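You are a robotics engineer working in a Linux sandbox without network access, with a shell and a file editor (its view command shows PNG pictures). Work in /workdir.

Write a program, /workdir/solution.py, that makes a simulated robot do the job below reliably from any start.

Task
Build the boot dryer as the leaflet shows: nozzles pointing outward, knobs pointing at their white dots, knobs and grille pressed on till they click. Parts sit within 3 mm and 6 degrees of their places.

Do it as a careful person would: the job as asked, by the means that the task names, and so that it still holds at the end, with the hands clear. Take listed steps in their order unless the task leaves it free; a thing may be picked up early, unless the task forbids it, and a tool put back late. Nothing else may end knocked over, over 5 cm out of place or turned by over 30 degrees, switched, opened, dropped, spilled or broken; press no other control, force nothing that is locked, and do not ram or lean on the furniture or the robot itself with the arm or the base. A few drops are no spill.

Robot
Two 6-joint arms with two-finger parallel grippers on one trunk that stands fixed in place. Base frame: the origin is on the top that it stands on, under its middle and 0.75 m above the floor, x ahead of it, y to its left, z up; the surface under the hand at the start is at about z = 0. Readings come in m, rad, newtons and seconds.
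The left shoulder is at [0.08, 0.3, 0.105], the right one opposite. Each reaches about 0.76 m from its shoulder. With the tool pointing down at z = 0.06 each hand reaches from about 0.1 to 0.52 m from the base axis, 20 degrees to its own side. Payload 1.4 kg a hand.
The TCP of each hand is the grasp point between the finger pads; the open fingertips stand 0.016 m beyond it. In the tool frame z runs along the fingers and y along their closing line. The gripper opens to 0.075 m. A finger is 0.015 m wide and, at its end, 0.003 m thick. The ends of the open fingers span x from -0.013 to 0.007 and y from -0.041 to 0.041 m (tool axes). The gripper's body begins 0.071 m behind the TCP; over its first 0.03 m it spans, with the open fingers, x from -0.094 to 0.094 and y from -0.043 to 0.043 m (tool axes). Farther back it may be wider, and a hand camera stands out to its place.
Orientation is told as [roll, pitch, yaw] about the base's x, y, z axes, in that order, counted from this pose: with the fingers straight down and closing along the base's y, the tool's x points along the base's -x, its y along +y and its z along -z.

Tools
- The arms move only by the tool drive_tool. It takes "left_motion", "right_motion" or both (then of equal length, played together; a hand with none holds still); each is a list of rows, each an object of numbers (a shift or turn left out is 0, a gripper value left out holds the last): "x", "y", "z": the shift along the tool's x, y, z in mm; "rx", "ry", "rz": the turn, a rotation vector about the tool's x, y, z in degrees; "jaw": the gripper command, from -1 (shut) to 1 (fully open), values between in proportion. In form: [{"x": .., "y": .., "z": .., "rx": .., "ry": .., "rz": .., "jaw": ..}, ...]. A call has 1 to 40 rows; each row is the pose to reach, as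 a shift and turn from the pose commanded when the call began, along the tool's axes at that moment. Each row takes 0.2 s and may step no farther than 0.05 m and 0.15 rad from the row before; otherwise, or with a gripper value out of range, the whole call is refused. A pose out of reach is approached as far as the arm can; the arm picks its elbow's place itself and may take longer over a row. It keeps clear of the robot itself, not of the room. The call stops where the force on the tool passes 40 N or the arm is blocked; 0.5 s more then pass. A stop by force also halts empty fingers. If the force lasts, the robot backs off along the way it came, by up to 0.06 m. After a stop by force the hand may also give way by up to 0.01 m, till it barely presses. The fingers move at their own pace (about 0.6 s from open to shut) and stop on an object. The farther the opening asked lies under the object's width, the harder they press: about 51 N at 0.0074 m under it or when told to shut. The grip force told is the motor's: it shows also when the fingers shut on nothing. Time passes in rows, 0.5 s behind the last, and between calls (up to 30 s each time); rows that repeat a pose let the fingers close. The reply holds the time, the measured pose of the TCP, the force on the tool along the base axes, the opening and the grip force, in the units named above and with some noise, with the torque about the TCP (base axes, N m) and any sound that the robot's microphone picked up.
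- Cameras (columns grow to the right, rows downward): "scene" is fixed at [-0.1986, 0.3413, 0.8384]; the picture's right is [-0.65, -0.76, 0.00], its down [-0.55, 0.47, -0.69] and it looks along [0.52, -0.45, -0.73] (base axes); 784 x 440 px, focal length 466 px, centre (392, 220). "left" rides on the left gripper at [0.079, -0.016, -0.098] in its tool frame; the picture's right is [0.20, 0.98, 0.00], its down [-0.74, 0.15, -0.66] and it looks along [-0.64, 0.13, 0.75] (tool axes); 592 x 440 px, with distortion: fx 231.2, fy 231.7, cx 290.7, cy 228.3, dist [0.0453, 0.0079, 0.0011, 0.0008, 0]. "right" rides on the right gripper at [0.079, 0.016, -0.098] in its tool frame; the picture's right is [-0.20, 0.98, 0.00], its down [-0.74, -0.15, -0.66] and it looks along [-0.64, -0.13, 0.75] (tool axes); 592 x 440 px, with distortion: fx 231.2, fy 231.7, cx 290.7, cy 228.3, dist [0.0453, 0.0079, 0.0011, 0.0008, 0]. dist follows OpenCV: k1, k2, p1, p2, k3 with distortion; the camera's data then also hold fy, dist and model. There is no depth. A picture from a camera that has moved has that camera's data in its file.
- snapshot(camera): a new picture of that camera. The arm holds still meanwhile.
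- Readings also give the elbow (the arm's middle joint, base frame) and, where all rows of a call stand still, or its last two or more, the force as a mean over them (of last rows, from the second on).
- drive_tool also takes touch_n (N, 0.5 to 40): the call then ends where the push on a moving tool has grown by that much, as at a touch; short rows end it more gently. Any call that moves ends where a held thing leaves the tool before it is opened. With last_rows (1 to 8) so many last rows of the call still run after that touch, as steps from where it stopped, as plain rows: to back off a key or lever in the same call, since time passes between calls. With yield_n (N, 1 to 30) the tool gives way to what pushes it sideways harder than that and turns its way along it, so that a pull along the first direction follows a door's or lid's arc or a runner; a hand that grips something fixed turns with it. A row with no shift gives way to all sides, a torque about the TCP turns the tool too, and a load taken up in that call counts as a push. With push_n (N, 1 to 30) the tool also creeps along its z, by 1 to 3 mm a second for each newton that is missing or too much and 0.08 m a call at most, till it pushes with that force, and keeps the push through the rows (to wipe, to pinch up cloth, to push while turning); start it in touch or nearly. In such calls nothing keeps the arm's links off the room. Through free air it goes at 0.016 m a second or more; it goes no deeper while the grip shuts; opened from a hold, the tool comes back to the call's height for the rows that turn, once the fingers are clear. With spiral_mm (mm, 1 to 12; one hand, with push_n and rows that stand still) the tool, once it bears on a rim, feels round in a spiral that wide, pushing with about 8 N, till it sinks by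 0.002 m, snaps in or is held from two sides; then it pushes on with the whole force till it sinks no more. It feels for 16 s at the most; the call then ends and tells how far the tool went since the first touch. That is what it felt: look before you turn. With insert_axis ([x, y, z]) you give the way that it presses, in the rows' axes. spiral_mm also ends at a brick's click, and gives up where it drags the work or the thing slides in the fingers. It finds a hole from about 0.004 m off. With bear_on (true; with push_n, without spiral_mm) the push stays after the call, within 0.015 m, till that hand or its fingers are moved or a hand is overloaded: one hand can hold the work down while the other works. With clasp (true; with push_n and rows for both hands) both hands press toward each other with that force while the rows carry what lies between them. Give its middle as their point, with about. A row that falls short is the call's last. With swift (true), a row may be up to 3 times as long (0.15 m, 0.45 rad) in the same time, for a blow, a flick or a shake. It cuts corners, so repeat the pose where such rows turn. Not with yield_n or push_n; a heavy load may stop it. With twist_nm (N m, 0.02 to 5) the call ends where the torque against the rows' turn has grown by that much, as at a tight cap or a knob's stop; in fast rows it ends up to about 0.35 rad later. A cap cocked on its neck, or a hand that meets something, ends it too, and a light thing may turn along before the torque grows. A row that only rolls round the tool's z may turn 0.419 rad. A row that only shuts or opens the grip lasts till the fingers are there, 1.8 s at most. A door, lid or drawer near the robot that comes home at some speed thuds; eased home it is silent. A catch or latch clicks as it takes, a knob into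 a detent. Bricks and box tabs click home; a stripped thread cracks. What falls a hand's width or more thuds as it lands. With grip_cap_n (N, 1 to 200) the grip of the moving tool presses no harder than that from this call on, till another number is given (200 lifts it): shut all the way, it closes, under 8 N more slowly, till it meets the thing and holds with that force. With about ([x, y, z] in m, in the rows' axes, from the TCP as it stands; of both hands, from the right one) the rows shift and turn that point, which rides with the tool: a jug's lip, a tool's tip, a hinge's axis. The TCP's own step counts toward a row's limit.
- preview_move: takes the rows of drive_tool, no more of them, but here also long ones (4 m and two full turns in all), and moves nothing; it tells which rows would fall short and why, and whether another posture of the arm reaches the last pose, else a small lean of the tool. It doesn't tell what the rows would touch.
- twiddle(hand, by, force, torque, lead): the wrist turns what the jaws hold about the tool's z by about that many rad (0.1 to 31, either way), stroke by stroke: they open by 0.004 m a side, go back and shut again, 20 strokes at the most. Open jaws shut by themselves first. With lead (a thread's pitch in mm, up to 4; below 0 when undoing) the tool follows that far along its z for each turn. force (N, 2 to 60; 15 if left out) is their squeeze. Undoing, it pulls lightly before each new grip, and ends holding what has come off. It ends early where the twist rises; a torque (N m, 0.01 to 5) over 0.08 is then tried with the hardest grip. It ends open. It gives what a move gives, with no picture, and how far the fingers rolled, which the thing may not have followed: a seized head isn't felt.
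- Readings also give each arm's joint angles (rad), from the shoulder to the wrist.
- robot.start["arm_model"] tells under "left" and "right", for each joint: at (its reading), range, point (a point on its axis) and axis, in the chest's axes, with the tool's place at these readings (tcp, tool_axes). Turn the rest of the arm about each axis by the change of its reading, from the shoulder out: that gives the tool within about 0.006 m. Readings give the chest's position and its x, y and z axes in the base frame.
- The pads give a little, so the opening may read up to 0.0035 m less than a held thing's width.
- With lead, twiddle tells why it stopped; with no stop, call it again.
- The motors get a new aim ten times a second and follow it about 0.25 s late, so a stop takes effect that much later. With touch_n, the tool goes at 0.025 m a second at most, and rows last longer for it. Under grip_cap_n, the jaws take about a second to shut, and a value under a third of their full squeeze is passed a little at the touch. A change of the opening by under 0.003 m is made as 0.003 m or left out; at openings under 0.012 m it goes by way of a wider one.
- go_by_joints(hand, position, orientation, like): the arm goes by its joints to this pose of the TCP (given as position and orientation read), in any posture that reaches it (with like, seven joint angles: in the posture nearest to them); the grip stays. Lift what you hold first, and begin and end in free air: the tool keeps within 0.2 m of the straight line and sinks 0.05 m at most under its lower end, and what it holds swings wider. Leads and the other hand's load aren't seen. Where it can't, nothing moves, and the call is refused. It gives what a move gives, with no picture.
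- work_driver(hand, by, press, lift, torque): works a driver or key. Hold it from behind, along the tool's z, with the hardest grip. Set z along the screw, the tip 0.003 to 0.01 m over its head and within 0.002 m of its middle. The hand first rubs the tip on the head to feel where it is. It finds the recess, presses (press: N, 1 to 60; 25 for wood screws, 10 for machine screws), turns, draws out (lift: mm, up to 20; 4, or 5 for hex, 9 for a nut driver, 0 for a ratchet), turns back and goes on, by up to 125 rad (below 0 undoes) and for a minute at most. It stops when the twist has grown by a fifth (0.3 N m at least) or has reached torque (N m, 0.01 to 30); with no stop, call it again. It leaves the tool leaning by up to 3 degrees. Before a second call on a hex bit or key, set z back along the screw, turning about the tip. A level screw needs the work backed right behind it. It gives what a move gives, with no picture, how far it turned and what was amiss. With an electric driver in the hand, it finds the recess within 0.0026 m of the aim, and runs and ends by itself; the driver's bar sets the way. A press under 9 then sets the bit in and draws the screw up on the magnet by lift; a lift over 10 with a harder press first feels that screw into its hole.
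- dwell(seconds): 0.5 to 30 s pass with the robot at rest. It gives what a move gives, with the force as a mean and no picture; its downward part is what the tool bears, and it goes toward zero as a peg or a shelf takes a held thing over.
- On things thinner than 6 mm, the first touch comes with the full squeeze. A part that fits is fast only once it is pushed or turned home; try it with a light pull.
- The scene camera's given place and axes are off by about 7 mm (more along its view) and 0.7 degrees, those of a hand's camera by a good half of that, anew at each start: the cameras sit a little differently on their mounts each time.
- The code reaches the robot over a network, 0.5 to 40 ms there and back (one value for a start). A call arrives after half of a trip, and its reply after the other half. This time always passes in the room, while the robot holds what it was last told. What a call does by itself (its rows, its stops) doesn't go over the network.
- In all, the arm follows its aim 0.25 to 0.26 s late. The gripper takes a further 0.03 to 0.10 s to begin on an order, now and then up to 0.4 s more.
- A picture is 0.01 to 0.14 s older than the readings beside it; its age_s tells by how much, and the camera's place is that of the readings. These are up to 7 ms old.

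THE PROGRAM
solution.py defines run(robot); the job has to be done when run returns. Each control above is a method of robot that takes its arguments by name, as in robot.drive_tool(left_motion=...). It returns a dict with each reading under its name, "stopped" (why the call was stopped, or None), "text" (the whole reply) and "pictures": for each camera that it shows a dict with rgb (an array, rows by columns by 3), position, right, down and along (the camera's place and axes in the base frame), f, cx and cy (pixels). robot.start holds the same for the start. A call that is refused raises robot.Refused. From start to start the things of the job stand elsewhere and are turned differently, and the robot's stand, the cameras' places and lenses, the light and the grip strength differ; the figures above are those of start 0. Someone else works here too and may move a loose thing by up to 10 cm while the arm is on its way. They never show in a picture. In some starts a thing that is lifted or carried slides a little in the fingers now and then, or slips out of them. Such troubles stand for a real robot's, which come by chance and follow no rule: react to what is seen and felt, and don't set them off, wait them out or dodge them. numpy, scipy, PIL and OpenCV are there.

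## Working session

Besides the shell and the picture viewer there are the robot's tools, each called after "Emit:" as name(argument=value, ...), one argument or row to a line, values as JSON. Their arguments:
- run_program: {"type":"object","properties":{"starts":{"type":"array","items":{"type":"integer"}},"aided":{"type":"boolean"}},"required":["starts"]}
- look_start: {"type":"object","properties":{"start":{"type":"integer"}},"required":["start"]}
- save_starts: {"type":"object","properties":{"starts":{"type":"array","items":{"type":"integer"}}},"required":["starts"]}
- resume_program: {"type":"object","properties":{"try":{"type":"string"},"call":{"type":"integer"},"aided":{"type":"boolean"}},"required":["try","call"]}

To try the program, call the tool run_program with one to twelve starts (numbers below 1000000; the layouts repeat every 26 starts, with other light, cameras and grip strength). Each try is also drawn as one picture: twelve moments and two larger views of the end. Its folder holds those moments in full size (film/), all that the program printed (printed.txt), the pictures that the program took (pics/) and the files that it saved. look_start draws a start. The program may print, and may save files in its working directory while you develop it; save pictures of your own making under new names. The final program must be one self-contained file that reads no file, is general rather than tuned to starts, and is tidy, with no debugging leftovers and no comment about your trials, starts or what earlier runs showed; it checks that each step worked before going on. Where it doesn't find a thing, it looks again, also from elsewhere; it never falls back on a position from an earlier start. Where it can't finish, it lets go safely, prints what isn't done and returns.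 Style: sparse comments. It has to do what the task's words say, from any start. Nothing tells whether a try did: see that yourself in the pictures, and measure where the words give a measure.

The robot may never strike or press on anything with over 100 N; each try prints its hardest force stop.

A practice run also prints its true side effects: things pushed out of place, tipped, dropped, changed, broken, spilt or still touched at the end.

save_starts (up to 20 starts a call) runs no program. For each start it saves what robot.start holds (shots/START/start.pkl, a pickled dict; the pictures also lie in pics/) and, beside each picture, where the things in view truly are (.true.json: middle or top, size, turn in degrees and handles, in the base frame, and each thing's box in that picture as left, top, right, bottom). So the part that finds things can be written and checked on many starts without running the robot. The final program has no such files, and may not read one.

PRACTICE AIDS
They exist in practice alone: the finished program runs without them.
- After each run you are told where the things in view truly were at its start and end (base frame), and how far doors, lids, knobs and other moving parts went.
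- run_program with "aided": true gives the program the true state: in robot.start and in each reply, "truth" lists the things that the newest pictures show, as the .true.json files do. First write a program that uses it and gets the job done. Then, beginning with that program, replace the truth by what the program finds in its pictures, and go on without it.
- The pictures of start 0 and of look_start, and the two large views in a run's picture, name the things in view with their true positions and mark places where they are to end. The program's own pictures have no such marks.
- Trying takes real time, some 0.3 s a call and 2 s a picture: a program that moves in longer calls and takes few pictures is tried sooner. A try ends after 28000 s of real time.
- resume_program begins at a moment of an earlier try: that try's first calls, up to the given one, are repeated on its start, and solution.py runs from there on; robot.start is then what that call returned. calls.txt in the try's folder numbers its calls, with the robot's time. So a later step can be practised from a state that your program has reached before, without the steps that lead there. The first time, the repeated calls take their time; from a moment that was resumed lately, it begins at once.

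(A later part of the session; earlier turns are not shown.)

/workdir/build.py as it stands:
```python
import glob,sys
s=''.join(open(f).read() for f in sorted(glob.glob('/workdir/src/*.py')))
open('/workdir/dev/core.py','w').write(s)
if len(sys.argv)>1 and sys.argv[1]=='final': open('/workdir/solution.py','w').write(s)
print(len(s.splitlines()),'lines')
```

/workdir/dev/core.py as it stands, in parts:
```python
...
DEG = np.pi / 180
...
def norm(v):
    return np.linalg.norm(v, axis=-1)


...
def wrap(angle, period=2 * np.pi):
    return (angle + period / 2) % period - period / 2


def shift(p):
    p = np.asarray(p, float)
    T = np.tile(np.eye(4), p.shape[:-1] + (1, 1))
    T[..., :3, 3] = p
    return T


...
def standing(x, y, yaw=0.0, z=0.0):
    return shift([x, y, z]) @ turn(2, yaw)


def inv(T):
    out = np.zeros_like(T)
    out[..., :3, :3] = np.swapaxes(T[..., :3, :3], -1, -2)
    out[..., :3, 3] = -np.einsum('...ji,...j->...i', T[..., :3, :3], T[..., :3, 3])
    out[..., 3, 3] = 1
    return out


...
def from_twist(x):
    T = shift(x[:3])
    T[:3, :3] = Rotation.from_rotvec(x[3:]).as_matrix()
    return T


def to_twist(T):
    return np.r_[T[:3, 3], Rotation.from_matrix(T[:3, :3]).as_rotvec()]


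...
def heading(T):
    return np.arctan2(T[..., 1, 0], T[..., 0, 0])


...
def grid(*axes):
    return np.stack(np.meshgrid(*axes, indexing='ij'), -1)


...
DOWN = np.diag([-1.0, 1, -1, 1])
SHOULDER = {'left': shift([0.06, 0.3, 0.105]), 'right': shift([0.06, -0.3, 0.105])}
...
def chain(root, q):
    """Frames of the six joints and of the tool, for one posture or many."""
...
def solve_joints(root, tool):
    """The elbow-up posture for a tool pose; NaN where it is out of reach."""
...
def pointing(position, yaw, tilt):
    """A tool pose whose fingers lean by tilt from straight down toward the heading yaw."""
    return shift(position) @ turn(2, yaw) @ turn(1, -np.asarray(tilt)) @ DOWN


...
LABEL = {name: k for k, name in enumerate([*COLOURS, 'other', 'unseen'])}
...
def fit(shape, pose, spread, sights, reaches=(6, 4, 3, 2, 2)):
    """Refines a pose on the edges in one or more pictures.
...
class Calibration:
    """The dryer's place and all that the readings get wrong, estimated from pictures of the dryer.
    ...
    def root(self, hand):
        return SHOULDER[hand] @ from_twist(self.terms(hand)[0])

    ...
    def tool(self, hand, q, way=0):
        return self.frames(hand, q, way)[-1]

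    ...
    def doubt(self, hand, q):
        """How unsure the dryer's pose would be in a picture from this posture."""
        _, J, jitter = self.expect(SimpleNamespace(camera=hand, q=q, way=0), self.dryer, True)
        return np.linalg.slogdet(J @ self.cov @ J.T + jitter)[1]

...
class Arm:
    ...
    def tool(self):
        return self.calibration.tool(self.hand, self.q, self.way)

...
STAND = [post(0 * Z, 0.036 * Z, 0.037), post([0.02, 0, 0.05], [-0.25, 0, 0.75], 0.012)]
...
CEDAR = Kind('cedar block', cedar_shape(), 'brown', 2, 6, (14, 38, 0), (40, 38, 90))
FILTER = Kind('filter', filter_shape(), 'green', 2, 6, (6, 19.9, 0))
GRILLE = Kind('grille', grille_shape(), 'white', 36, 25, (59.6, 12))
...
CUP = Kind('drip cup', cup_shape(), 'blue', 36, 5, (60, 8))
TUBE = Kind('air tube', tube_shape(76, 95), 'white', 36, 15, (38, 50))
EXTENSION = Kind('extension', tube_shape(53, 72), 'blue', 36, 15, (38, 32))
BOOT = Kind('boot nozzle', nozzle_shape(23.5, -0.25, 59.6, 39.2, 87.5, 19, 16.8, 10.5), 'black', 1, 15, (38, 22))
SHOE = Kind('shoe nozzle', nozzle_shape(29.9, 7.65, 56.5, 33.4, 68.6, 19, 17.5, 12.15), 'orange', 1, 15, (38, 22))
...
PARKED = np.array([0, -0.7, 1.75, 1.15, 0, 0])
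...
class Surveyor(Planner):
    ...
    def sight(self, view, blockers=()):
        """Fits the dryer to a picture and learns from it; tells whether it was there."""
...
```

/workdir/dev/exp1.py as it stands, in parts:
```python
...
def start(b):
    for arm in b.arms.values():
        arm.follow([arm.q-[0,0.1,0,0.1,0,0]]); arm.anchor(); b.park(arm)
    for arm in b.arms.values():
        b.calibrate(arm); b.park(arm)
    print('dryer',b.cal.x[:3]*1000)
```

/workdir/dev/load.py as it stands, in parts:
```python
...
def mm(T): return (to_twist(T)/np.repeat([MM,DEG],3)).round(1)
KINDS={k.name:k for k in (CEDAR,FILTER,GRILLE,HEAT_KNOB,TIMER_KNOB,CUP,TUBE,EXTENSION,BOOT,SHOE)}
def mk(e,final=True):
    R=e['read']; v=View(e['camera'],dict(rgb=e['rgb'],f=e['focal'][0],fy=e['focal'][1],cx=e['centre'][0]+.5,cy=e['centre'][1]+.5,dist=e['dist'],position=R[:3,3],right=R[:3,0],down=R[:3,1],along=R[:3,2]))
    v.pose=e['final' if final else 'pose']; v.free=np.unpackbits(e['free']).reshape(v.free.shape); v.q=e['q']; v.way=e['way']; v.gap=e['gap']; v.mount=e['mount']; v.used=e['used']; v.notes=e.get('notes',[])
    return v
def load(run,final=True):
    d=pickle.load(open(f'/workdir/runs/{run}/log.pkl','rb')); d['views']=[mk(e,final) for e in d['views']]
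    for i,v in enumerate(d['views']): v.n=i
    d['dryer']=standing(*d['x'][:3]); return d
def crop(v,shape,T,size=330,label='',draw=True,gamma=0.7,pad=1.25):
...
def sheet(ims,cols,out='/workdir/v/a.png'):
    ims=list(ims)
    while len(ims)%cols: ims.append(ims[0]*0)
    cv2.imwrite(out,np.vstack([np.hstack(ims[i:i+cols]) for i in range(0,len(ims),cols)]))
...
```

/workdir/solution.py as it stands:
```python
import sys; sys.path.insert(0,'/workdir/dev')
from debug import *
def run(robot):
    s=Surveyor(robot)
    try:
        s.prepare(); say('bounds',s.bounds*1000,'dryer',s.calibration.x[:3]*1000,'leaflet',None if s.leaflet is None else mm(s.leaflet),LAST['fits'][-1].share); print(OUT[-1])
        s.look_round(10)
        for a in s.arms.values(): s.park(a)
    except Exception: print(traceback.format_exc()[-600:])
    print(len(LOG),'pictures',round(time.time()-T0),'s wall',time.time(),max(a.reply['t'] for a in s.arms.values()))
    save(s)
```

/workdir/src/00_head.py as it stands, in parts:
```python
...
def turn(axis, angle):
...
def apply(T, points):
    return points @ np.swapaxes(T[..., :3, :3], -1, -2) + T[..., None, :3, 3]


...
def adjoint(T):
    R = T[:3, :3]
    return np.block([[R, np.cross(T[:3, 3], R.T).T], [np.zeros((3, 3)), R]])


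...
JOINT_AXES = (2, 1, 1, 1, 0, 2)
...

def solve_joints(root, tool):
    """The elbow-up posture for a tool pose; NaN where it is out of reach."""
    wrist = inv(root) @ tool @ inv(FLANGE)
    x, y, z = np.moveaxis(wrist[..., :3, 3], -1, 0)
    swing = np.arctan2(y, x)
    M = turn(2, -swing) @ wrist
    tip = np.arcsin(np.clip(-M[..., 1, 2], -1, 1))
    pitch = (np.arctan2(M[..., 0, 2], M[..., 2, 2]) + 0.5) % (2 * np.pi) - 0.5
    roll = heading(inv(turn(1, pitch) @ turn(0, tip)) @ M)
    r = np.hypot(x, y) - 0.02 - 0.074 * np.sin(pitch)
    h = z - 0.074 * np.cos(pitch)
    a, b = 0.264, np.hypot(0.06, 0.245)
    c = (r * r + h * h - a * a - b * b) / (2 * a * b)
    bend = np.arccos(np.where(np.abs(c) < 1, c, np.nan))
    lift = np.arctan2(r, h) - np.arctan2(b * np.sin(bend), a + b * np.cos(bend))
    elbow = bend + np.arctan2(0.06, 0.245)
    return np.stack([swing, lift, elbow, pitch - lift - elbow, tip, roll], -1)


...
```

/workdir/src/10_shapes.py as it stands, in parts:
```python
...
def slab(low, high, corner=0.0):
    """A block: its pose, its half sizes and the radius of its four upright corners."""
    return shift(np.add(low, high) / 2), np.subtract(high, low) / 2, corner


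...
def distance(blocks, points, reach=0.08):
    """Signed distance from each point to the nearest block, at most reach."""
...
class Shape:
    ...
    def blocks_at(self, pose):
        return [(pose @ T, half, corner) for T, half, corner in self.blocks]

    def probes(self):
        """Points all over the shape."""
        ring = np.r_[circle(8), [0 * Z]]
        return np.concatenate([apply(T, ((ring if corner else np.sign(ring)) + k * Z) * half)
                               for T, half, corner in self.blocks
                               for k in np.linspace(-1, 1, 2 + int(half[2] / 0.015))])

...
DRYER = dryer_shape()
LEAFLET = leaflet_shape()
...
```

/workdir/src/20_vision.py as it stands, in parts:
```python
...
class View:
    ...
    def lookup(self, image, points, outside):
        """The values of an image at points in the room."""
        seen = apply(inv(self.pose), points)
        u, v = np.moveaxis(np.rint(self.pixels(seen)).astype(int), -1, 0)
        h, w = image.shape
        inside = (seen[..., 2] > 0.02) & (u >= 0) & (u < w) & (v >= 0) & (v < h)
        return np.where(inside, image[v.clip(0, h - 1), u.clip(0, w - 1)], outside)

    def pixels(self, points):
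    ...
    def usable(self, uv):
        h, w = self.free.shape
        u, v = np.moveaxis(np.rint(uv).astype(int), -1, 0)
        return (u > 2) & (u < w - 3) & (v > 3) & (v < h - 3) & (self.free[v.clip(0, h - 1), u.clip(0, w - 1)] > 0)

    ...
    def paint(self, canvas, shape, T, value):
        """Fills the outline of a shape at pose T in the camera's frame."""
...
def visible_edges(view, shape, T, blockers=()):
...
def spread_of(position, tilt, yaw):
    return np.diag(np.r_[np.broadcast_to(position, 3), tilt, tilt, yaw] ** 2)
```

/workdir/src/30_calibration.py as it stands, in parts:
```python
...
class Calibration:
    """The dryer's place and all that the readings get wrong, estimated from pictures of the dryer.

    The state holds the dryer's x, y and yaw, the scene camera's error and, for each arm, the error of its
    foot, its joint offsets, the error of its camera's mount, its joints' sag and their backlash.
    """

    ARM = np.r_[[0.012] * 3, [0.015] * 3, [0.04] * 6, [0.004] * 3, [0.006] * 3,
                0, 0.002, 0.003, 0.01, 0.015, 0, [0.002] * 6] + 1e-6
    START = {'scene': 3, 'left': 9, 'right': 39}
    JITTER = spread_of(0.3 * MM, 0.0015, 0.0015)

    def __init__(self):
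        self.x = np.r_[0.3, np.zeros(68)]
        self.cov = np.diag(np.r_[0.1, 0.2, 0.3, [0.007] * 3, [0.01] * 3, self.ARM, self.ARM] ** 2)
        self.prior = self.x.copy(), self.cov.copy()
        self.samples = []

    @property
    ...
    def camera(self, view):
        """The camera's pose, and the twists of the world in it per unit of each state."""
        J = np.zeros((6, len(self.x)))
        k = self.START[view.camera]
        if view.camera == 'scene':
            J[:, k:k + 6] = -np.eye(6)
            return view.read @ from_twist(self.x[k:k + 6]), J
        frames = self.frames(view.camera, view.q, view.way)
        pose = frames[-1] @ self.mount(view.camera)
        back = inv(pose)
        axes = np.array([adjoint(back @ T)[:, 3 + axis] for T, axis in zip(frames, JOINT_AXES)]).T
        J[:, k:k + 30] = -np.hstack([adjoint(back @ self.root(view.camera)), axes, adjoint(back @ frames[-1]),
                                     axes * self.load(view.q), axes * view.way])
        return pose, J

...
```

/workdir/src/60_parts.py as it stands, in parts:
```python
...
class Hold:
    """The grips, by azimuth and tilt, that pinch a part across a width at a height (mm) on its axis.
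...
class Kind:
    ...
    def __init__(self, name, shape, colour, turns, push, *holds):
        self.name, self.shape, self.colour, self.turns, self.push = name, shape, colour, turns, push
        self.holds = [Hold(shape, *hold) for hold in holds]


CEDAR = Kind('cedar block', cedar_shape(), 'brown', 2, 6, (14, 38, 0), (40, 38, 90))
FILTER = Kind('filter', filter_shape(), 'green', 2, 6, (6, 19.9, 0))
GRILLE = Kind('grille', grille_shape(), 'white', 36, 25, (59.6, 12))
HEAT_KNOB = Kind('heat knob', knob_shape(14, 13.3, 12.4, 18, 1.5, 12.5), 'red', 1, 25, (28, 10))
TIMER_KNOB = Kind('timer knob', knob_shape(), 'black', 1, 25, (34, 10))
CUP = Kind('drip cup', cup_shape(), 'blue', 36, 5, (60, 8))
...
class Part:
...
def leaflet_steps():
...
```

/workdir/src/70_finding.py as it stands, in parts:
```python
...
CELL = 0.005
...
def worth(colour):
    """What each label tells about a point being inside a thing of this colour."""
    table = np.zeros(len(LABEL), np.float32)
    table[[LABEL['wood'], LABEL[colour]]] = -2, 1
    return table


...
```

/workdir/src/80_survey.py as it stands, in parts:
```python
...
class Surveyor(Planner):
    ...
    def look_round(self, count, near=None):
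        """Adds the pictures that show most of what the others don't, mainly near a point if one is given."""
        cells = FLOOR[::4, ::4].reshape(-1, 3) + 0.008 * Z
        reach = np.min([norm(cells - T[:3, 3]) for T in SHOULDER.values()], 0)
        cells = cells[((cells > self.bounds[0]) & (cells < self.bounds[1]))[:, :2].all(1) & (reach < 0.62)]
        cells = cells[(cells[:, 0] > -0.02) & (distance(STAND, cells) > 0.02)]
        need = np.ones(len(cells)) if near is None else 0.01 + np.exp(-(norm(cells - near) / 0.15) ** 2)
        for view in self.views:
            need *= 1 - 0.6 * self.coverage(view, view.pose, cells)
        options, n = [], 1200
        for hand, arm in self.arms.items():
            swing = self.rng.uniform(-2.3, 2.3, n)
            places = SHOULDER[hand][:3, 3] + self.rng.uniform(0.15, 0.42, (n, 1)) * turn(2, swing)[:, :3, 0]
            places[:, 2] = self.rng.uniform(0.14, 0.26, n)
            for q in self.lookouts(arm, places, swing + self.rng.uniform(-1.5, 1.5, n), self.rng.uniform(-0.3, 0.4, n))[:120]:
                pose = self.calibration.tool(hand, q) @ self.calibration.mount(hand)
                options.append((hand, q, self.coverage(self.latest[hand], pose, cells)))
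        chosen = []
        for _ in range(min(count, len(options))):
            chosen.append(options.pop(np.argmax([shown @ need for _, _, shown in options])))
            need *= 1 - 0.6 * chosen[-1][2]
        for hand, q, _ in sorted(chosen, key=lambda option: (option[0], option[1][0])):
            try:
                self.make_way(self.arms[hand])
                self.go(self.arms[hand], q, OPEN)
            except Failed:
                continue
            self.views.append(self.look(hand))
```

```bash
cd /workdir; grep -c False runs/012*/debug.txt | tr '\n' ' '; cat >> dev/load.py <<'E'
NAMES={'boot nozzle':BOOT,'shoe nozzle':SHOE,'long air tube':TUBE,'short extension tube':EXTENSION,'drip cup':CUP,'cedar scent block':CEDAR,'dryer air filter':FILTER,'dryer intake grille':GRILLE}
def truth(start):
    out=[]; D=None
    for f in glob.glob(f'/workdir/shots/{start%26}/pics/*true.json'):
        for t in json.load(open(f))['things']:
            x,y=t['centre'][:2]
            if t['name']=='boot dryer base': D=standing(x,y,(t['yaw']+90)*DEG)
            elif t['name'] in NAMES:
                k=NAMES[t['name']]; T=standing(x,y,t['yaw']*DEG)@shift([{SHOE:-0.0105,BOOT:-0.014}.get(k,0),0,0])
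                if not any(norm(T[:2,3]-o[1][:2,3])<0.01 for o in out): out.append((k,T))
    return D,out
def runs(pat): return sorted(r.split('/')[-2] for r in glob.glob(f'/workdir/runs/{pat}/log.pkl'))
def startof(r): return int(r.split('start')[1])
def calib(d):
    c=Calibration(); c.x=d['x']; c.cov=d['cov']; return c
E
python3 - <<'E'
import sys; sys.path.insert(0,'/workdir/dev')
from load import *
for r in runs('01[12]*'):
    d=load(r); D,_=truth(startof(r)); G=D@inv(d['dryer']); c=calib(d)
    s=r+' gauge '+str(mm(inv(D)@d['dryer'])[[0,1,5]])
    for h in ('left','right'):
        E=np.array([(G@c.tool(h,v.q,v.way))[:3,3]-chain(SHOULDER[h],v.q)[-1][:3,3] for v in d['views'] if v.camera==h])*1000
        s+=f' | {h} {E.mean(0)} sd {E.std(0)} root {mm(inv(SHOULDER[h])@G@c.root(h))[:3]}'
    print(s)
E
```

```text
runs/012_start27/debug.txt:0 runs/012_start31/debug.txt:2 runs/012_start34/debug.txt:0 runs/012_start35/debug.txt:0 runs/012_start36/debug.txt:2 runs/012_start38/debug.txt:3 runs/012_start39/debug.txt:0 runs/012_start41/debug.txt:5 runs/012_start43/debug.txt:0 runs/012_start45/debug.txt:0 011_start0 gauge [ 0.6 -2.6  0.1] | left [ 0.4  8.7 -4.8] sd [2.7 3.1 4. ] root [6.  4.  2.4] | right [-1.6 -1.1  0.3] sd [1.3 1.6 1.8] root [-1.7 -0.6  0.6]
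011_start18 gauge [-1.9  5.4  0.3] | left [-0.2  3.3 -2. ] sd [3.7 4.  3. ] root [3.7 6.7 1.2] | right [-1.8 -2.5 -4.5] sd [1.9 1.4 1.7] root [ 0.5 -2.7 -4.8]
012_start27 gauge [-0.8  3.2  0.5] | left [ 5.3  5.6 -7.6] sd [6.1 9.7 2.6] root [16.1  1.  -6.5] | right [-1.7 -2.6 -0.4] sd [1.6 1.7 1.2] root [-1.3  1.  -1.6]
012_start31 gauge [4.1 2.7 1.4] | left [ 2.2  1.4 -0.5] sd [4.5 4.4 2.8] root [ 7.3  6.4 -3. ] | right [-7.9  8.1  5.3] sd [5.2 6.8 3. ] root [-20.9   0.5  -0.8]
012_start34 gauge [-1.1 -5.2 -0.3] | left [-4.5 -9.8  3.7] sd [4.4 3.4 1.8] root [-13.1  -0.1   5.6] | right [ 1.2 -1.  -4.4] sd [2.3 8.1 2.3] root [10.1 -1.1 -4.5]
012_start35 gauge [-6.5 -0.5 -0.7] | left [-10.7  -7.7   1.8] sd [4.2 3.9 2. ] root [-16.    2.8   3.8] | right [ 4.3 -0.5 -2.1] sd [3.8 6.  1.4] root [10.2 -4.5 -4.2]
012_start36 gauge [-8.8 -2.7  0. ] | left [ 0.6  6.3 -5. ] sd [2.3 4.5 3.5] root [ 8.7  5.8 -4.1] | right [-2.9  1.4  0.7] sd [2.6 6.6 2.8] root [-9.   0.6 -1.6]
012_start38 gauge [-0.  -0.8 -0.7] | left [-3.  -2.6 -2.5] sd [0.8 1.  3. ] root [-5.3 -2.9  0.1] | right [ 0.9 -1.7 -1.1] sd [5.  1.3 2.8] root [ 3.5 -5.8 -3.9]
012_start39 gauge [-6.1  1.   0.6] | left [ 8.1 12.3 -7.6] sd [5.5 5.6 6. ] root [19.4  2.9 -2.2] | right [ 2.9  3.3 -6. ] sd [5.  9.6 2.7] root [12.7 -1.7  3.1]
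012_start41 gauge [-13.5   0.7  -1.1] | left [ 6.1  2.9 -3.1] sd [8.5 7.  2.9] root [12.3 -3.7 -0.4] | right [ 9.9 -8.6 -5.3] sd [ 7.4 10.9  3.7] root [23.6 -1.3 -4. ]
012_start43 gauge [-10.3   1.7  -0.2] | left [ 3.8  5.9 -5.3] sd [2.7 3.7 4.3] root [ 8.7  1.9 -0.6] | right [-0.2  2.8 -5.4] sd [4.3 9.6 2.9] root [13.3  5.  -3.5]
012_start45 gauge [11.  -0.9  0.5] | left [-7.   0.1  3.9] sd [10.  13.4  3.3] root [-21.    8.7   0.3] | right [-3.   1.1 -0.6] sd [1.5 2.2 1.1] root [-4.7  1.  -1.6]
```

```bash
cd /workdir; python3 - <<'E'
import sys; sys.path.insert(0,'/workdir/dev')
from load import *
A=[];B=[]
P=grid(np.arange(0.15,0.5,0.05),np.arange(-0.3,0.31,0.05),np.arange(0.0,0.2,0.05)).reshape(-1,3)
for r in runs('01[12]*'):
    d=load(r); D,_=truth(startof(r)); G=D@inv(d['dryer']); c=calib(d)
    st=pickle.load(open(f'shots/{startof(r)%26}/start.pkl','rb')); s=r
    for h in ('left','right'):
        q=np.array(st[h+'_joint angles']); T=shift(st[h+'_position']); T[:3,:3]=Rotation.from_euler('xyz',st[h+'_orientation']).as_matrix()@DOWN[:3,:3]; q=solve_joints(SHOULDER[h],T)
        e=((G@c.tool(h,q))[:3,3]-T[:3,3])*1000; s+=f' {h} {e} {mm(inv(T)@G@c.tool(h,q))[3:]}'
        sg=1 if h=='left' else -1
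        T=pointing(P*[1,sg,1]+[0,0.3*sg,0],0*P[:,0],0*P[:,0]); q=solve_joints(SHOULDER[h],T)
        A.append(norm((G@c.tool(h,q))[:,:3,3]-T[:,:3,3])*1000)
    print(s)
A=np.sqrt(np.mean(np.square(A),0)); k=np.argsort(A)[:4]; print(P[k]*100,A[k])
E
```

```text
011_start0 left [-2.7  2.4  1.7] [ 1.6  2.  -1. ] right [ 0.  -3.9 -1.2] [ 0.1  0.1 -2.7]
011_start18 left [-0.5  0.8  0.8] [ 1.7  1.  -1.5] right [-0.6 -0.4 -3.1] [-0.7  0.2  2.6]
012_start27 left [-0.1 -1.  -1.6] [ 0.1  3.8 -0.7] right [-1.9 -2.6  0.4] [ 1.3 -0.1  1. ]
012_start31 left [ 8.3 -2.9 -0.6] [ 3.4 -1.7 -2.1] right [-2.4 -3.4 -0.9] [ 0.1 -4.6 -0.8]
012_start34 left [1.2 2.5 3.7] [-2.3 -3.8  2.6] right [-0.9 -1.2  0. ] [0.9 2.5 0.1]
012_start35 left [-3.6  2.   1.3] [ 1.1 -2.8 -3.2] right [ 9.   5.3 -1.9] [-2.4  0.4  0.4]
012_start36 left [ 0.5  0.1 -0.2] [ 0.8  1.5 -3.3] right [ 0.5 -1.1 -0.5] [ 0.5 -2.4 -0. ]
012_start38 left [-4.2  0.8  2.1] [-0.7 -0.7  0.9] right [ 7.  -0.6 -3. ] [-2.3 -2.2  2.4]
012_start39 left [2.7 0.2 2.6] [ 1.   3.3 -0.2] right [-2.3  0.9 -1. ] [-2.   3.4 -1.3]
012_start41 left [-0.5  2.4  2.6] [-2.3  3.   1.9] right [ 4.7 -0.8  2.9] [ 3.1  4.5 -2.9]
012_start43 left [0.8 0.3 1.5] [2.6 1.8 1.2] right [ 2.8 12.1 -4.8] [-3.2  2.8 -4.3]
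012_start45 left [ 0.8 -0.6  0.5] [ 2.  -5.3 -1.1] right [-1.9 -0.4 -1.4] [-0.4 -1.1  1.6]
[[45. -5. 15.]
 [40. -0. 15.]
 [40. -5. 15.]
 [45. -0. 15.]] [3.  3.1 3.1 3.1]
```

```bash
cd /workdir; python3 - <<'E'
s=open('src/30_calibration.py').read()
s=s.replace('''        self.prior = self.x.copy(), self.cov.copy()
        self.samples = []
''','''        for hand, root in SHOULDER.items():
            self.trust(hand, solve_joints(root, pointing(root[:3, 3] + [0.35, 0, 0.02], 0, 0)), 0.003)
        self.prior = self.x.copy(), self.cov.copy()
        self.samples = []

    def trust(self, hand, q, error):
        """Takes the fingertips' read position at a posture to be right within an error."""
        *frames, tool = chain(SHOULDER[hand], q)
        back, J = inv(tool), np.zeros((3, len(self.x)))
        J[:, self.START[hand]:][:, :12] = np.c_[adjoint(back @ SHOULDER[hand]), joint_twists(back, frames)][:3]
        self.cov -= self.cov @ J.T @ np.linalg.solve(J @ self.cov @ J.T + error ** 2 * np.eye(3), J @ self.cov)
''').replace("np.r_[[0.012] * 3, [0.015] * 3,","np.r_[[0.025] * 3, [0.01] * 3,")
s=s.replace("axes = np.array([adjoint(back @ T)[:, 3 + axis] for T, axis in zip(frames, JOINT_AXES)]).T","axes = joint_twists(back, frames)")
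open('src/30_calibration.py','w').write(s)
s=open('src/00_head.py').read()
s=s.replace('''def solve_joints(''','''def joint_twists(back, frames):
    """Per radian of each joint, the twist of the frame whose inverse is back."""
    return np.array([adjoint(back @ T)[:, 3 + axis] for T, axis in zip(frames, JOINT_AXES)]).T


def solve_joints(''')
open('src/00_head.py','w').write(s)
s=open('src/10_shapes.py').read()
s=s.replace('''    def probes(self):
        """Points all over the shape."""''','''    def probes(self, scale=1.0):
        """Points all over the shape, or within it with a scale under 1."""''').replace("+ k * Z) * half)","+ k * Z) * half * scale)")
open('src/10_shapes.py','w').write(s)
s=open('src/80_survey.py').read()
s=s.replace("\n        cells = cells[(cells[:, 0] > -0.02) & (distance(STAND, cells) > 0.02)]","\n        cells = cells[distance(STAND, cells) > 0.02]")
s=s.replace("need = np.ones(len(cells)) if near is None","need = np.clip(0.7 + 8 * cells[:, 0], 0.1, 1) if near is None")
open('src/80_survey.py','w').write(s)
E
cat >> src/70_finding.py <<'E'


class Evidence:
    """For each colour, how well the pictures agree that a point over the table is in an unknown thing."""

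    LEVEL = 0.01

    def __init__(self, views, bounds, known):
        """known lists the shape, the pose and the colours of things that are accounted for."""
        self.low = bounds[0] + [0, 0, self.LEVEL / 2]
        axes = [np.arange(a, b, CELL) for a, b in zip(*bounds[:, :2])] + [np.arange(self.low[2], 0.1, self.LEVEL)]
        self.points = grid(*axes)
        self.votes = np.zeros((len(LABEL),) + self.points.shape[:3], np.float32)
        for view in views:
            labels = view.labels.copy()
            for shape, pose, colours in known:
                outline = np.zeros_like(labels)
                view.paint(outline, shape, inv(view.pose) @ pose, 1)
                outline = cv2.dilate(outline, np.ones((5, 5), np.uint8)) > 0
                labels[outline & np.isin(labels, [LABEL[colour] for colour in colours])] = LABEL['unseen']
            weight = 1 / (0.5 + (norm(self.points[:, :, :1] - view.pose[:3, 3]) / 0.35) ** 2)
            seen = view.lookup(labels, self.points, LABEL['unseen'])
            for label, votes in enumerate(self.votes[:-1]):
                votes += weight * (seen == label)

    def peaks(self, kind, rests, count):
        """The best few poses for a part in any of its rests, with their scores."""
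        volume = np.tensordot(worth(kind.colour), self.votes, 1) / (self.votes.sum(0) + 0.3)
        volume = np.pad(volume, ((24, 24), (24, 24), (0, 0)))
        nx, ny, nz = self.points.shape[:3]
        poses = [turn(2, yaw) @ rest for rest in rests for yaw in kind.yaws(rest)]
        scores = np.zeros((len(poses), nx, ny), np.float32)
        for score, pose in zip(scores, poses):
            cells = np.rint(apply(pose, kind.inside) / [CELL, CELL, self.LEVEL] + [24, 24, -0.5]).astype(int)
            for i, j, k in cells:
                score += volume[i:i + nx, j:j + ny, np.clip(k, 0, nz - 1)] / len(cells)
        best, found = scores.max(0), []
        for _ in range(count):
            i, j = np.unravel_index(best.argmax(), best.shape)
            found.append((best[i, j], shift(self.points[i, j, 0] * [1, 1, 0]) @ poses[scores[:, i, j].argmax()]))
            best[norm(self.points[:, :, 0] - self.points[i, j, 0]) < 0.035] = -2
        return found
E
python3 - <<'E'
s=open('/workdir/src/60_parts.py').read()
s=s.replace('''        self.holds = [Hold(shape, *hold) for hold in holds]
''','''        self.holds = [Hold(shape, *hold) for hold in holds]
        self.inside = shape.probes(0.72)

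    def yaws(self, rest):
        """The headings at which the part looks different in a rest."""
        turns = self.turns if abs(rest[2, 2]) > 0.9 else 1
        return np.arange(0, 359 / turns, 15) * DEG
''')
open('/workdir/src/60_parts.py','w').write(s)
E
python3 build.py; cat > dev/t11.py <<'E'
from load import *
import time
for r in runs(sys.argv[1]):
    d=load(r); D,tr=truth(startof(r)); G=d['dryer']@inv(D); t=time.time()
    vs=[v for v in d['views'] if v.used]
    ev=Evidence(vs,d['bounds'],[(DRYER,d['dryer'],['black']),(LEAFLET,d['leaflet'],['white','black'])]); t1=time.time()-t
    s=''
    for k in KINDS.values():
        n={CUP:4,TUBE:4,EXTENSION:2,BOOT:2,SHOE:2}.get(k,1); s+=' | '+k.name[:5]+':'
        for sc,T in ev.peaks(k,[np.eye(4)],n+2):
            e=[(norm((G@P)[:2,3]-T[:2,3]),kk) for kk,P in tr]; e=min(e,key=lambda x:x[0])
            s+=f' {sc*100:.0f}'+('*' if e[0]<0.012 and e[1] is k else e[1].name[0] if e[0]<0.03 else '')
    print(r[-2:],s,round(t1,1),round(time.time()-t,1))
E
cd dev; python3 t11.py '01[12]*'
```

```text
1493 lines
t0  | cedar: 92* 48 43 | filte: 46* 39 26 | grill: 95 95 95 | heat : 65 12 12 | timer: 93b 91 91 | drip : 73* 66* 50* 43* 29e 21e | air t: 90* 89 89* 88 88 88 | exten: 92* 79* 16 15 | boot : 90 89 85 85 | shoe : 78* 68* 33 20 1.6 1.9
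18  | cedar: 92* 44 35 | filte: 48* 30 17 | grill: 96 96 96 | heat : 70 12 9 | timer: 92b 92 89 | drip : 79* 76 75* 72 71 70 | air t: 95 94 94 91 90* 88 | exten: 87* 79* 71 63 | boot : 87 85 85 84 | shoe : 82* 81s 68s 23 1.2 1.6
27  | cedar: 83* 36 35 | filte: 51 43 21 | grill: 96 96 96 | heat : 65 9 7 | timer: 88b 86 85 | drip : 73* 63* 52* 50* 26e 24e | air t: 94 94 90 88 86* 85 | exten: 90* 84* 13 11 | boot : 83* 82* 81 80 | shoe : 86* 72* 53 26 1.2 1.5
31  | cedar: 59c 26 24 | filte: 53 23 16 | grill: 97 97 97 | heat : 73 13 11 | timer: 94b 92b 86 | drip : 71* 68* 66* 64* 55c 39e | air t: 97 95 95 94 94 93 | exten: 89* 70* 30 29c | boot : 87* 85 84* 83 | shoe : 84* 74* 41 33 1.1 1.4
34  | cedar: 92* 46 45 | filte: 41* 18 6 | grill: 97 96 96 | heat : 76 18 14 | timer: 94b 88 87 | drip : 78* 66* 65* 45* 31e 24 | air t: 95 95 94 92 92* 91 | exten: 78* 67* 19 17 | boot : 86 84 83 80 | shoe : 80* 79* 60 15 1.2 1.5
35  | cedar: 93* 43 39 | filte: 57* 11 7 | grill: 95 95 94 | heat : 58 16 15 | timer: 92 91 90 | drip : 74* 69* 64* 52* 28e 28e | air t: 94 93 92 91 91 89 | exten: 89* 87* 29 21 | boot : 90 90 82 81* | shoe : 86* 85* 63 28 1.3 1.6
36  | cedar: 94* 36 34 | filte: 52* 27 7 | grill: 97 96 96 | heat : 77 8 7 | timer: 90b 88 85 | drip : 82* 70* 64* 60* 51 35e | air t: 93 91* 91* 89 89 89 | exten: 91* 74* 52 32 | boot : 83 82* 80 78 | shoe : 88* 75* 40 26 1.3 1.6
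38  | cedar: 81* 36 36 | filte: 56* 21 7 | grill: 97 96 96 | heat : 69 7 6 | timer: 93 89 88 | drip : 77* 69* 65* 59* 50 29e | air t: 96 94* 93 91 91 91 | exten: 84* 69* 36 22d | boot : 87 84 82 80 | shoe : 84* 68* 18 14 1.3 1.6
39  | cedar: 87* 43 43 | filte: 39* 26 18 | grill: 96 95 95 | heat : 66 18 11 | timer: 92 89 87 | drip : 74* 72* 70* 68* 52 44 | air t: 95 90 90 89 88* 85 | exten: 81* 80* 48 42 | boot : 83 81 80 79 | shoe : 80* 77* 48 11 1.2 1.5
41  | cedar: 47* 46 34 | filte: 42* 10 10 | grill: 97 97 97 | heat : 52 14 7 | timer: 89 88 86b | drip : 72 67* 65* 52* 31 26 | air t: 96 95 95 93* 93 92* | exten: 84* 83* 34 27 | boot : 85 84 84 82* | shoe : 79* 76* 47 23 1.1 1.4
43  | cedar: 65* 46 46 | filte: 46* 22 8 | grill: 96 96 96 | heat : 69 9 8 | timer: 93 92 89 | drip : 76 69* 67 64* 61* 59 | air t: 95 92 92* 92* 92 91 | exten: 87* 87* 47 39 | boot : 91 91 84 84 | shoe : 83* 74* 52 15 1.2 1.5
45  | cedar: 81* 28 27 | filte: 30* 16 9 | grill: 97 97 97 | heat : 79 12 5 | timer: 91b 90 86 | drip : 69* 61* 60* 53* 17 13 | air t: 96 93 93 93 90 90 | exten: 86* 77* 19 18 | boot : 85 83 82* 80 | shoe : 80* 73* 41 38 1.2 1.5
```

```bash
cd /workdir; python3 - <<'E'
s=open('src/70_finding.py').read()
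a=s.index('    def peaks(')
s=s[:a]+'''    def peaks(self, kind, rests, count, blocks):
        """The best few poses for a part in any of its rests: its colour within it and free air round it."""
        total = self.votes.sum(0) + 0.3
        coloured = np.tensordot(worth(kind.colour), self.votes, 1) / total
        empty = np.minimum(4 * self.votes[LABEL['wood']] / total, 1) - 1
        nx, ny, nz = total.shape
        poses = [turn(2, yaw) @ rest for rest in rests for yaw in kind.yaws(rest)]
        scores = np.zeros((len(poses), nx, ny), np.float32)
        for volume, probes in ((coloured, kind.inside), (empty, kind.around)):
            volume = np.pad(volume, ((24, 24), (24, 24), (0, 0)), 'edge')
            for score, pose in zip(scores, poses):
                cells = np.rint(apply(pose, probes) / [CELL, CELL, self.LEVEL] + [24, 24, -0.5]).astype(int)
                cells = cells[(cells[:, 2] >= 0) & (cells[:, 2] < nz)]
                for i, j, k in cells:
                    score += volume[i:i + nx, j:j + ny, k] / len(cells)
        floor, found = self.points[:, :, 0], []
        best = np.where(distance(blocks, floor) > 0.012, scores.max(0), -3)
        for _ in range(count):
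            i, j = np.unravel_index(best.argmax(), best.shape)
            found.append((best[i, j], shift(floor[i, j] * [1, 1, 0]) @ poses[scores[:, i, j].argmax()]))
            best[norm(floor - floor[i, j]) < 0.035] = -3
        return found


def confirm(shape, pose, views, others):
    """Fits a part to the pictures that show it best; gives the mean pose and the share of edges that match."""
    sights = []
    for view in views:
        T = inv(view.pose) @ pose
        middle = apply(T, shape.middle[None])
        if middle[0, 2] > 0.03 and view.usable(view.pixels(middle))[0]:
            sights.append((view, T, view.focal[0] / norm(middle[0])))
    fits = []
    for view, T, scale in sorted(sights, key=lambda sight: -sight[2])[:8]:
        blockers = [(other, inv(view.pose) @ there) for other, there in others]
        shown = len(visible_edges(view, shape, T, blockers)[0]) / len(visible_edges(view, shape, T)[0].tolist() + [0])
        if shown > 0.4 and len(fits) < 4:
            fits.append((view, fit(shape, T, on_table(pose, 0.004, 0.15), [(view, np.eye(4), blockers)], (6, 4, 3, 2))))
    if not fits:
        return pose, 0
    weights = [found.hits * found.share ** 2 + 1e-6 for _, found in fits]
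    twist = np.average([to_twist(inv(pose) @ view.pose @ found.pose) for view, found in fits], 0, weights)
    return pose @ from_twist(twist), np.mean(sorted(found.share for _, found in fits)[-2:])


def on_table(pose, position, yaw):
    """The spread of a thing that may have slid and turned on the table."""
    A = adjoint(inv(pose) @ shift(pose[:3, 3]))
    return A @ spread_of([position, position, 0.0012], 0.003, yaw) @ A.T
'''
open('src/70_finding.py','w').write(s)
s=open('/workdir/src/60_parts.py').read()
s=s.replace('''        self.inside = shape.probes(0.72)
''','''        self.inside, around = shape.probes(0.72), shape.probes(1, 0.016)
        self.around = around[distance(shape.blocks, around) > 0.012]
''')
open('/workdir/src/60_parts.py','w').write(s)
s=open('src/10_shapes.py').read()
s=s.replace('''    def probes(self, scale=1.0):
        """Points all over the shape, or within it with a scale under 1."""''','''    def probes(self, scale=1.0, grow=0.0):
        """Points all over the shape's blocks, shrunk or grown."""''').replace("* half * scale)","* (half * scale + grow))")
open('src/10_shapes.py','w').write(s)
E
python3 build.py; cat > dev/t11.py <<'E'
from load import *
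import time
for r in runs(sys.argv[1]):
    d=load(r); D,tr=truth(startof(r)); G=d['dryer']@inv(D); t=time.time()
    vs=[v for v in d['views'] if v.used]
    ev=Evidence(vs,d['bounds'],[(DRYER,d['dryer'],['black']),(LEAFLET,d['leaflet'],['white','black'])]); t1=time.time()-t
    blocks=DRYER.blocks_at(d['dryer'])+STAND+d['room']['walls']+[(d['leaflet']@slab([0,-.206,0],[0.4,.206,1])[0],)+slab([0,-.206,0],[0.4,.206,1])[1:]]
    s=''
    for k in KINDS.values():
        n={CUP:4,TUBE:4,EXTENSION:2,BOOT:2,SHOE:2}.get(k,1); s+='|'+k.name[:4]+':'
        for sc,T in ev.peaks(k,[np.eye(4)],n+1+(k.colour in('white','black')),blocks):
            T,sh=confirm(k.shape,T,vs,[(DRYER,d['dryer']),(LEAFLET,d['leaflet'])])
            e=[(norm((G@P)[:2,3]-T[:2,3]),kk) for kk,P in tr]; e=min(e,key=lambda x:x[0])
            s+=f' {sc*100:.0f}/{sh*100:.0f}'+('*' if e[0]<0.012 and e[1] is k else e[1].name[0] if e[0]<0.03 else '')
    print(r[-2:],s,round(time.time()-t,1))
E
cd dev; python3 t11.py '01[12]*'
```

```text
1526 lines
t0 |ceda: 92/60* 22/26s|filt: 46/58* 0/40|gril: 87/43 35/8a 30/21f|heat: 65/51 0/44f|time: 91/82 82/22b 43/21d|drip: 73/69* 55/74* 50/78* 39/71* 18/8e|air : 85/73* 82/77* 76/74* 58/64* 10/26a -4/21|exte: 86/65* 57/69* -3/38a|boot: 83/70* 31/14 25/64 16/13|shoe: 77/60* 63/62* 13/15 3.4
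18 |ceda: 88/38* 21/32s|filt: 48/52* 0/40d|gril: 89/36 45/12f 28/3|heat: 70/50 0/26d|time: 82/58 79/24b 61/29|drip: 75/73* 68/72* 62/73* 60/33* 18/15e|air : 61/61* 48/70* 45/71* 23/59* -2/26 -8/16|exte: 67/67* 35/52* -1/19d|boot: 65/74* 49/57 46/19 34/18|shoe: 79/40* 71/26s 56/56* 3.1
27 |ceda: 83/49* 17/19|filt: 51/40 0/28|gril: 90/42 34/16 26/12a|heat: 65/49 0/45d|time: 71/17b 69/31b 62/49|drip: 71/47* 52/71* 47/75* 47/62* 15/11e|air : 76/64* 76/70* 60/69* 51/60* 9/16 2/17|exte: 86/66* 76/60* -6/34a|boot: 79/63* 77/59* 52/7 7/45a|shoe: 85/62* 66/69* 50/12 3.1
31 |ceda: 30/32* 18/22s|filt: 48/26 0/34d|gril: 96/37 38/13 37/14|heat: 73/47 0/30d|time: 80/22b 78/60 71/23b|drip: 71/75* 64/52* 60/72* 59/73* 23/14c|air : 86/65* 48/62* 27/61* -11/24 -16/10 -16/13|exte: 76/63* 23/61* -3/30a|boot: 84/58* 78/58* 16/7 10/20|shoe: 81/63* 74/55* 37/8 2.7
34 |ceda: 92/31* 17/15s|filt: 41/39* 0/47|gril: 81/38 26/6a 26/25d|heat: 76/46 0/29f|time: 86/77 78/27b 60/29|drip: 67/53* 60/79* 57/78* 31/49* 20/12e|air : 81/77* 75/72* 75/70* 22/63* 3/1 2/24|exte: 72/69* 41/59* -5/30a|boot: 73/69* 50/16 43/58 29/27|shoe: 79/51* 73/71* 38/35 3.1
35 |ceda: 81/20* 19/17s|filt: 51/45* 0/26|gril: 92/35 33/19f 27/8a|heat: 55/38 0/33f|time: 76/56 69/26b 65/25|drip: 69/77* 67/76* 64/14* 51/74* 17/8e|air : 78/75* 69/64* 23/53* 19/26 11/58* -2/4|exte: 86/68* 70/68* -9/35a|boot: 79/71* 63/77 39/33 25/17|shoe: 82/39* 81/69* 50/27 3.1
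36 |ceda: 90/33* 20/22s|filt: 52/56* 0/19|gril: 80/34 41/16 28/19f|heat: 77/53 0/29f|time: 74/27b 73/31 69/51|drip: 70/70* 61/63* 59/63* 54/65* 13/8e|air : 70/61* 36/52* 29/49* 24/54* 11/21 -1/2|exte: 71/61* 6/18 -10/19|boot: 73/64* 53/50 23/13 15/14|shoe: 86/44* 74/49* 30/16 3.0
38 |ceda: 81/32* 13/21s|filt: 56/51* 0/35|gril: 87/50 27/19f 10/17d|heat: 69/52 0/40f|time: 76/26b 73/30 66/80|drip: 61/69* 56/71* 53/77* 46/72* 18/19|air : 91/79* 81/73* 38/59* 28/42* 2/1 2/1|exte: 63/54* 42/66* -3/33a|boot: 72/76 64/69* 56/40 26/35|shoe: 81/53* 65/60* 10/10s 3.0
39 |ceda: 85/48* 13/24s|filt: 39/40* 0/31|gril: 91/44 58/15f 10/9a|heat: 66/50 0/38|time: 78/24 77/57 73/27b|drip: 72/77* 67/75* 65/75* 63/74* 6/15e|air : 81/74* 58/62* 52/75* 31/64* 16/23 6/22|exte: 78/64* 22/62* -4/43a|boot: 76/77 72/72* 21/16 -3/10|shoe: 76/76* 75/45* 55/38 3.4
41 |ceda: 18/39* 13/12s|filt: 42/49* 0/40|gril: 70/37 50/15f 41/9a|heat: 52/46 0/28d|time: 73/23b 70/36 63/22b|drip: 67/62* 59/27 59/32* 36/31* 10/10e|air : 90/74* 88/69* 68/69* 39/49* 4/20 -2/17a|exte: 68/65* 67/57* 3/24|boot: 71/76* 68/56* 47/13 30/32|shoe: 79/58* 72/25* 54/14 3.3
43 |ceda: 49/40* 19/19s|filt: 46/40* 0/30|gril: 89/40 52/10f 26/27d|heat: 66/44 0/47|time: 77/26b 70/70 57/25|drip: 62/77* 62/71* 59/76* 50/71* 16/10e|air : 89/69* 88/76* 75/63* 73/72* 7/18 -4/6|exte: 84/62* 64/59* -5/33a|boot: 77/60* 75/47 34/25 29/18|shoe: 82/59* 74/53* 45/19 3.3
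45 |ceda: 81/40* 18/21s|filt: 30/46* 0/31|gril: 93/39 36/21 27/22d|heat: 79/72 0/40d|time: 80/18b 79/84 68/28|drip: 65/76* 56/81* 51/58* 42/71* 0/10e|air : 86/80* 82/79* 68/65* 19/61* -3/15 -3/18|exte: 85/71* 70/72* -5/14s|boot: 82/62* 65/69 33/26 27/16|shoe: 80/65* 71/49* 39/19 3.1
```

```bash
cd /workdir; cat >> src/80_survey.py <<'E'

    def missing(self):
        kinds = [place.kind for step in leaflet_steps() for place in step]
        for part in self.parts:
            kinds.remove(part.kind)
        return kinds

    def detect(self, fallen=False):
        """Adds the missing parts that the pictures show; gives the cells that they leave in doubt."""
        fixed = [(DRYER, self.calibration.dryer, ['black'])]
        blocks = DRYER.blocks_at(self.calibration.dryer) + self.room['walls']
        blocks += [(T, half + 0.016, corner) for T, half, corner in STAND]
        if self.leaflet is not None:
            fixed.append((LEAFLET, self.leaflet, ['white', 'black']))
            T, half, corner = slab([0, -0.2, 0], [0.4, 0.2, 1])
            blocks.append((self.leaflet @ T, half, corner))
        known = fixed + [(part.kind.shape, part.pose, [part.kind.colour]) for part in self.parts]
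        evidence, others = Evidence(self.views, self.bounds, known), [thing[:2] for thing in known]
        missing, offers = self.missing(), []
        for kind in dict.fromkeys(missing):
            rests = kind.rests if fallen else kind.rests[:1]
            for rest in rests:
                for score, pose in evidence.peaks(kind, [rest], missing.count(kind) + 2, blocks):
                    if score > 0.05:
                        pose, share = confirm(kind.shape, pose, self.views, others)
                        offers.append((score + 2 * share, Part(kind, pose)))
        for merit, part in sorted(offers, key=lambda offer: -offer[0]):
            taken = [block for other in self.parts for block in other.kind.shape.blocks_at(other.pose)]
            if merit > 0.9 and part.kind in self.missing() and distance(taken, apply(part.pose, part.kind.inside)).min() > 0:
                self.parts.append(part)
        floor = evidence.points[:, :, 0]
        taken = [block for other in self.parts for block in other.kind.shape.blocks_at(other.pose)]
        return floor[(evidence.votes[LABEL['wood'], :, :, 0] < 0.1) & (distance(taken + blocks, floor) > 0.012)]
E
python3 - <<'E'
s=open('/workdir/src/60_parts.py').read()
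s=s.replace('''        self.inside, around''','''        self.rests = [np.eye(4)]
        self.inside, around''')
open('/workdir/src/60_parts.py','w').write(s)
E
python3 build.py; cat >> dev/load.py <<'E'
def offline(r,cls=None):
    d=load(r); st=pickle.load(open(f'/workdir/shots/{startof(r)%26}/start.pkl','rb'))
    s=(cls or Surveyor)(SimpleNamespace(start=st)); s.calibration.x=d['x']; s.calibration.cov=d['cov']; s.leaflet=d['leaflet']; s.bounds=d['bounds']; s.room=d['room']; s.room.pop('unknown',0)
    s.views=[v for v in d['views'] if v.used]
    for a in s.arms.values(): a.q=PARKED.copy()
    return s,d
E
cat > dev/t12.py <<'E'
from load import *
from collections import defaultdict
px=defaultdict(list); keep={}
for r in runs('01[12]*'):
    s,d=offline(r); D,tr=truth(startof(r)); G=d['dryer']@inv(D)
    cells=s.detect(); bad=[]
    for k,P in tr:
        e=min([(norm((G@P)[:2,3]-p.pose[:2,3]),p) for p in s.parts if p.kind is k]+[(1,None)],key=lambda x:x[0])
        if e[0]>0.008: bad.append((k.name,round(e[0]*1000),P[:2,3]*1000))
        elif k.turns<36 and abs(wrap(heading(G@P)-heading(e[1].pose),2*np.pi/k.turns))>8*DEG: bad.append((k.name,'yaw',round(wrap(heading(G@P)-heading(e[1].pose),2*np.pi/k.turns)/DEG)))
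    print(r,[k.name for k in s.missing()],bad,len(cells))
    keep[r]=[(p.kind.name,p.pose) for p in s.parts]
    for v in s.views:
        red,green,blue=np.moveaxis(np.log(v.image+6),2,0); tone=np.array([red-green,blue-green,green]); wood=(np.abs(tone[0]-0.25)<0.15)&(np.abs(tone[1]+0.45)<0.25); ref=np.median(tone[:,wood],1); tone-=ref[:,None,None]
        m=np.zeros_like(v.free)
        order=sorted(enumerate(s.parts),key=lambda p:-norm(p[1].pose[:3,3]-v.pose[:3,3]))
        for i,p in order: v.paint(m,p.kind.shape,inv(v.pose)@p.pose,i+1)
        v.paint(m,DRYER,inv(v.pose)@d['dryer'],50)
        if v.camera=='scene': continue
        for i,p in order:
            k=cv2.erode((m==i+1).astype('u1')*v.free,np.ones((5,5)))>0
            if k.sum()>30: px[p.kind.name].append(tone[:,k].T[::1+k.sum()//60])
        k=cv2.erode((m==50).astype('u1')*v.free,np.ones((9,9)))>0; px['dryer'].append(tone[:,k].T[::1+k.sum()//60])
pickle.dump(keep,open('/workdir/v/parts.pkl','wb'))
for k,v in px.items():
    v=np.concatenate(v); q=np.percentile(v,[16,50,84],0); print(k,len(v),' '.join(f'{q[1,i]:.2f}({q[0,i]:.2f},{q[2,i]:.2f})' for i in range(3)))
E
cd dev; python3 t12.py
```

```text
1560 lines
011_start0 [] [('filter', 'yaw', 65), ('shoe nozzle', 'yaw', -12)] 352
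011_start18 [] [('filter', 'yaw', 48), ('shoe nozzle', 'yaw', -22)] 829
012_start27 [] [] 1015
012_start31 ['air tube'] [('cedar block', 'yaw', -15), ('air tube', 72, array([480., 117.]))] 1333
012_start34 [] [('filter', 'yaw', -78), ('cedar block', 'yaw', -8)] 1704
012_start35 [] [('filter', 'yaw', 85), ('cedar block', 'yaw', 22), ('shoe nozzle', 'yaw', -39)] 2186
012_start36 ['extension'] [('filter', 'yaw', -11), ('shoe nozzle', 'yaw', -24), ('extension', 752, array([666., 269.]))] 1523
012_start38 [] [('filter', 'yaw', 86), ('air tube', 9, array([ 643., -551.]))] 1216
012_start39 [] [('filter', 'yaw', -51)] 1241
012_start41 [] [('filter', 'yaw', -62), ('cedar block', 'yaw', -21), ('drip cup', 9, array([-51., 192.])), ('shoe nozzle', 9, array([ 213. , -359.4])), ('boot nozzle', 8, array([ 141.9, -467.7]))] 314
012_start43 [] [('filter', 'yaw', 84)] 457
012_start45 [] [('filter', 'yaw', -41), ('cedar block', 'yaw', 10), ('shoe nozzle', 'yaw', 13)] 1488
air tube 32684 -0.17(-0.19,-0.14) 0.27(0.23,0.29) 0.18(-0.09,0.39)
boot nozzle 15013 -0.12(-0.17,-0.05) 0.24(0.14,0.30) -1.12(-1.37,-0.82)
grille 8335 -0.18(-0.20,-0.14) 0.28(0.23,0.30) 0.11(-0.23,0.38)
filter 5763 -0.24(-0.72,-0.14) 0.17(-0.08,0.25) -0.09(-0.36,0.20)
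dryer 12973 -0.20(-0.22,-0.14) 0.32(0.27,0.35) -0.62(-1.02,-0.38)
shoe nozzle 18565 0.54(0.47,0.59) -0.46(-0.67,-0.24) -0.47(-0.77,-0.20)
extension 14959 -0.54(-0.62,-0.43) 0.70(0.63,0.75) -0.61(-0.86,-0.37)
drip cup 24535 -0.48(-0.62,-0.26) 0.68(0.51,0.77) -0.81(-1.20,-0.46)
heat knob 5806 0.82(0.60,0.94) 0.20(0.13,0.24) -0.83(-1.22,-0.60)
timer knob 5141 -0.15(-0.18,-0.11) 0.28(0.23,0.31) -0.91(-1.27,-0.63)
cedar block 6673 0.25(0.21,0.28) -0.06(-0.09,-0.03) -0.54(-0.79,-0.30)
```

```bash
cd /workdir; cat > dev/t13.py <<'E'
from load import *
from collections import defaultdict
keep=pickle.load(open('/workdir/v/parts.pkl','rb')); out=defaultdict(list)
for r in runs('01[12]*'):
    d=load(r); D,tr=truth(startof(r)); G=d['dryer']@inv(D); parts=[(KINDS[n],T) for n,T in keep[r]]
    for i,(k,P) in enumerate(parts):
        m=[T for kk,T in tr if kk is k and norm((G@T)[:2,3]-P[:2,3])<0.02]
        if m and k.turns<36: P=G@m[0]
        elif k in (SHOE,BOOT,FILTER,CEDAR): continue
        for v in d['views']:
            if v.camera=='scene': continue
            T=inv(v.pose)@P; c=apply(T,k.shape.corners)
            if c[:,2].min()<0.04 or not v.usable(v.pixels(c)).all(): continue
            bl=[(kk.shape,inv(v.pose)@PP) for j,(kk,PP) in enumerate(parts) if j!=i]+[(DRYER,inv(v.pose)@d['dryer'])]
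            if len(visible_edges(v,k.shape,T,bl)[0])<0.95*len(visible_edges(v,k.shape,T)[0]): continue
            out[k.name].append((c[:,2].mean(),v,T))
sel={}
for n,l in out.items():
    l.sort(key=lambda x:x[0]); l=l[:36]; print(n,len(l),l[0][0],l[-1][0])
    sel[n]=[(dict(camera=v.camera,rgb=v.rgb,focal=v.focal,centre=v.centre,dist=v.dist,read=v.read,pose=v.pose,final=v.pose,free=np.packbits(v.free),q=v.q,way=v.way,gap=v.gap,mount=v.mount,used=True),T) for _,v,T in l]
    pickle.dump(sel[n],open(f'/workdir/v/sel_{n.split()[0]}.pkl','wb'))
ims=[]
for n in ('shoe nozzle','boot nozzle','cedar block','heat knob'):
    for e,T in sel[n][:7]:
        v=mk(e); T=fit(KINDS[n].shape,T,spread_of([.003,.003,.002],.003,.03),[(v,np.eye(4),())]).pose; ims.append(crop(v,KINDS[n].shape,T,260))
sheet(ims,7)
E
cd dev; python3 t13.py
```

```text
timer knob 36 0.1776728219749435 0.31370268273511837
air tube 36 0.14909408195969615 0.22643965152951617
boot nozzle 36 0.1681185579644075 0.3115244983476916
extension 36 0.16498389182295572 0.26775006255012246
drip cup 36 0.18625374193296074 0.22571870645660735
cedar block 36 0.20835885928563824 0.496309360925822
shoe nozzle 36 0.1535639779571898 0.22260584697724456
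grille 36 0.19697384262852452 0.3444587049951231
heat knob 36 0.15764640427626453 0.3568925774617522
filter 36 0.17658240022342925 0.4703472570846129
```

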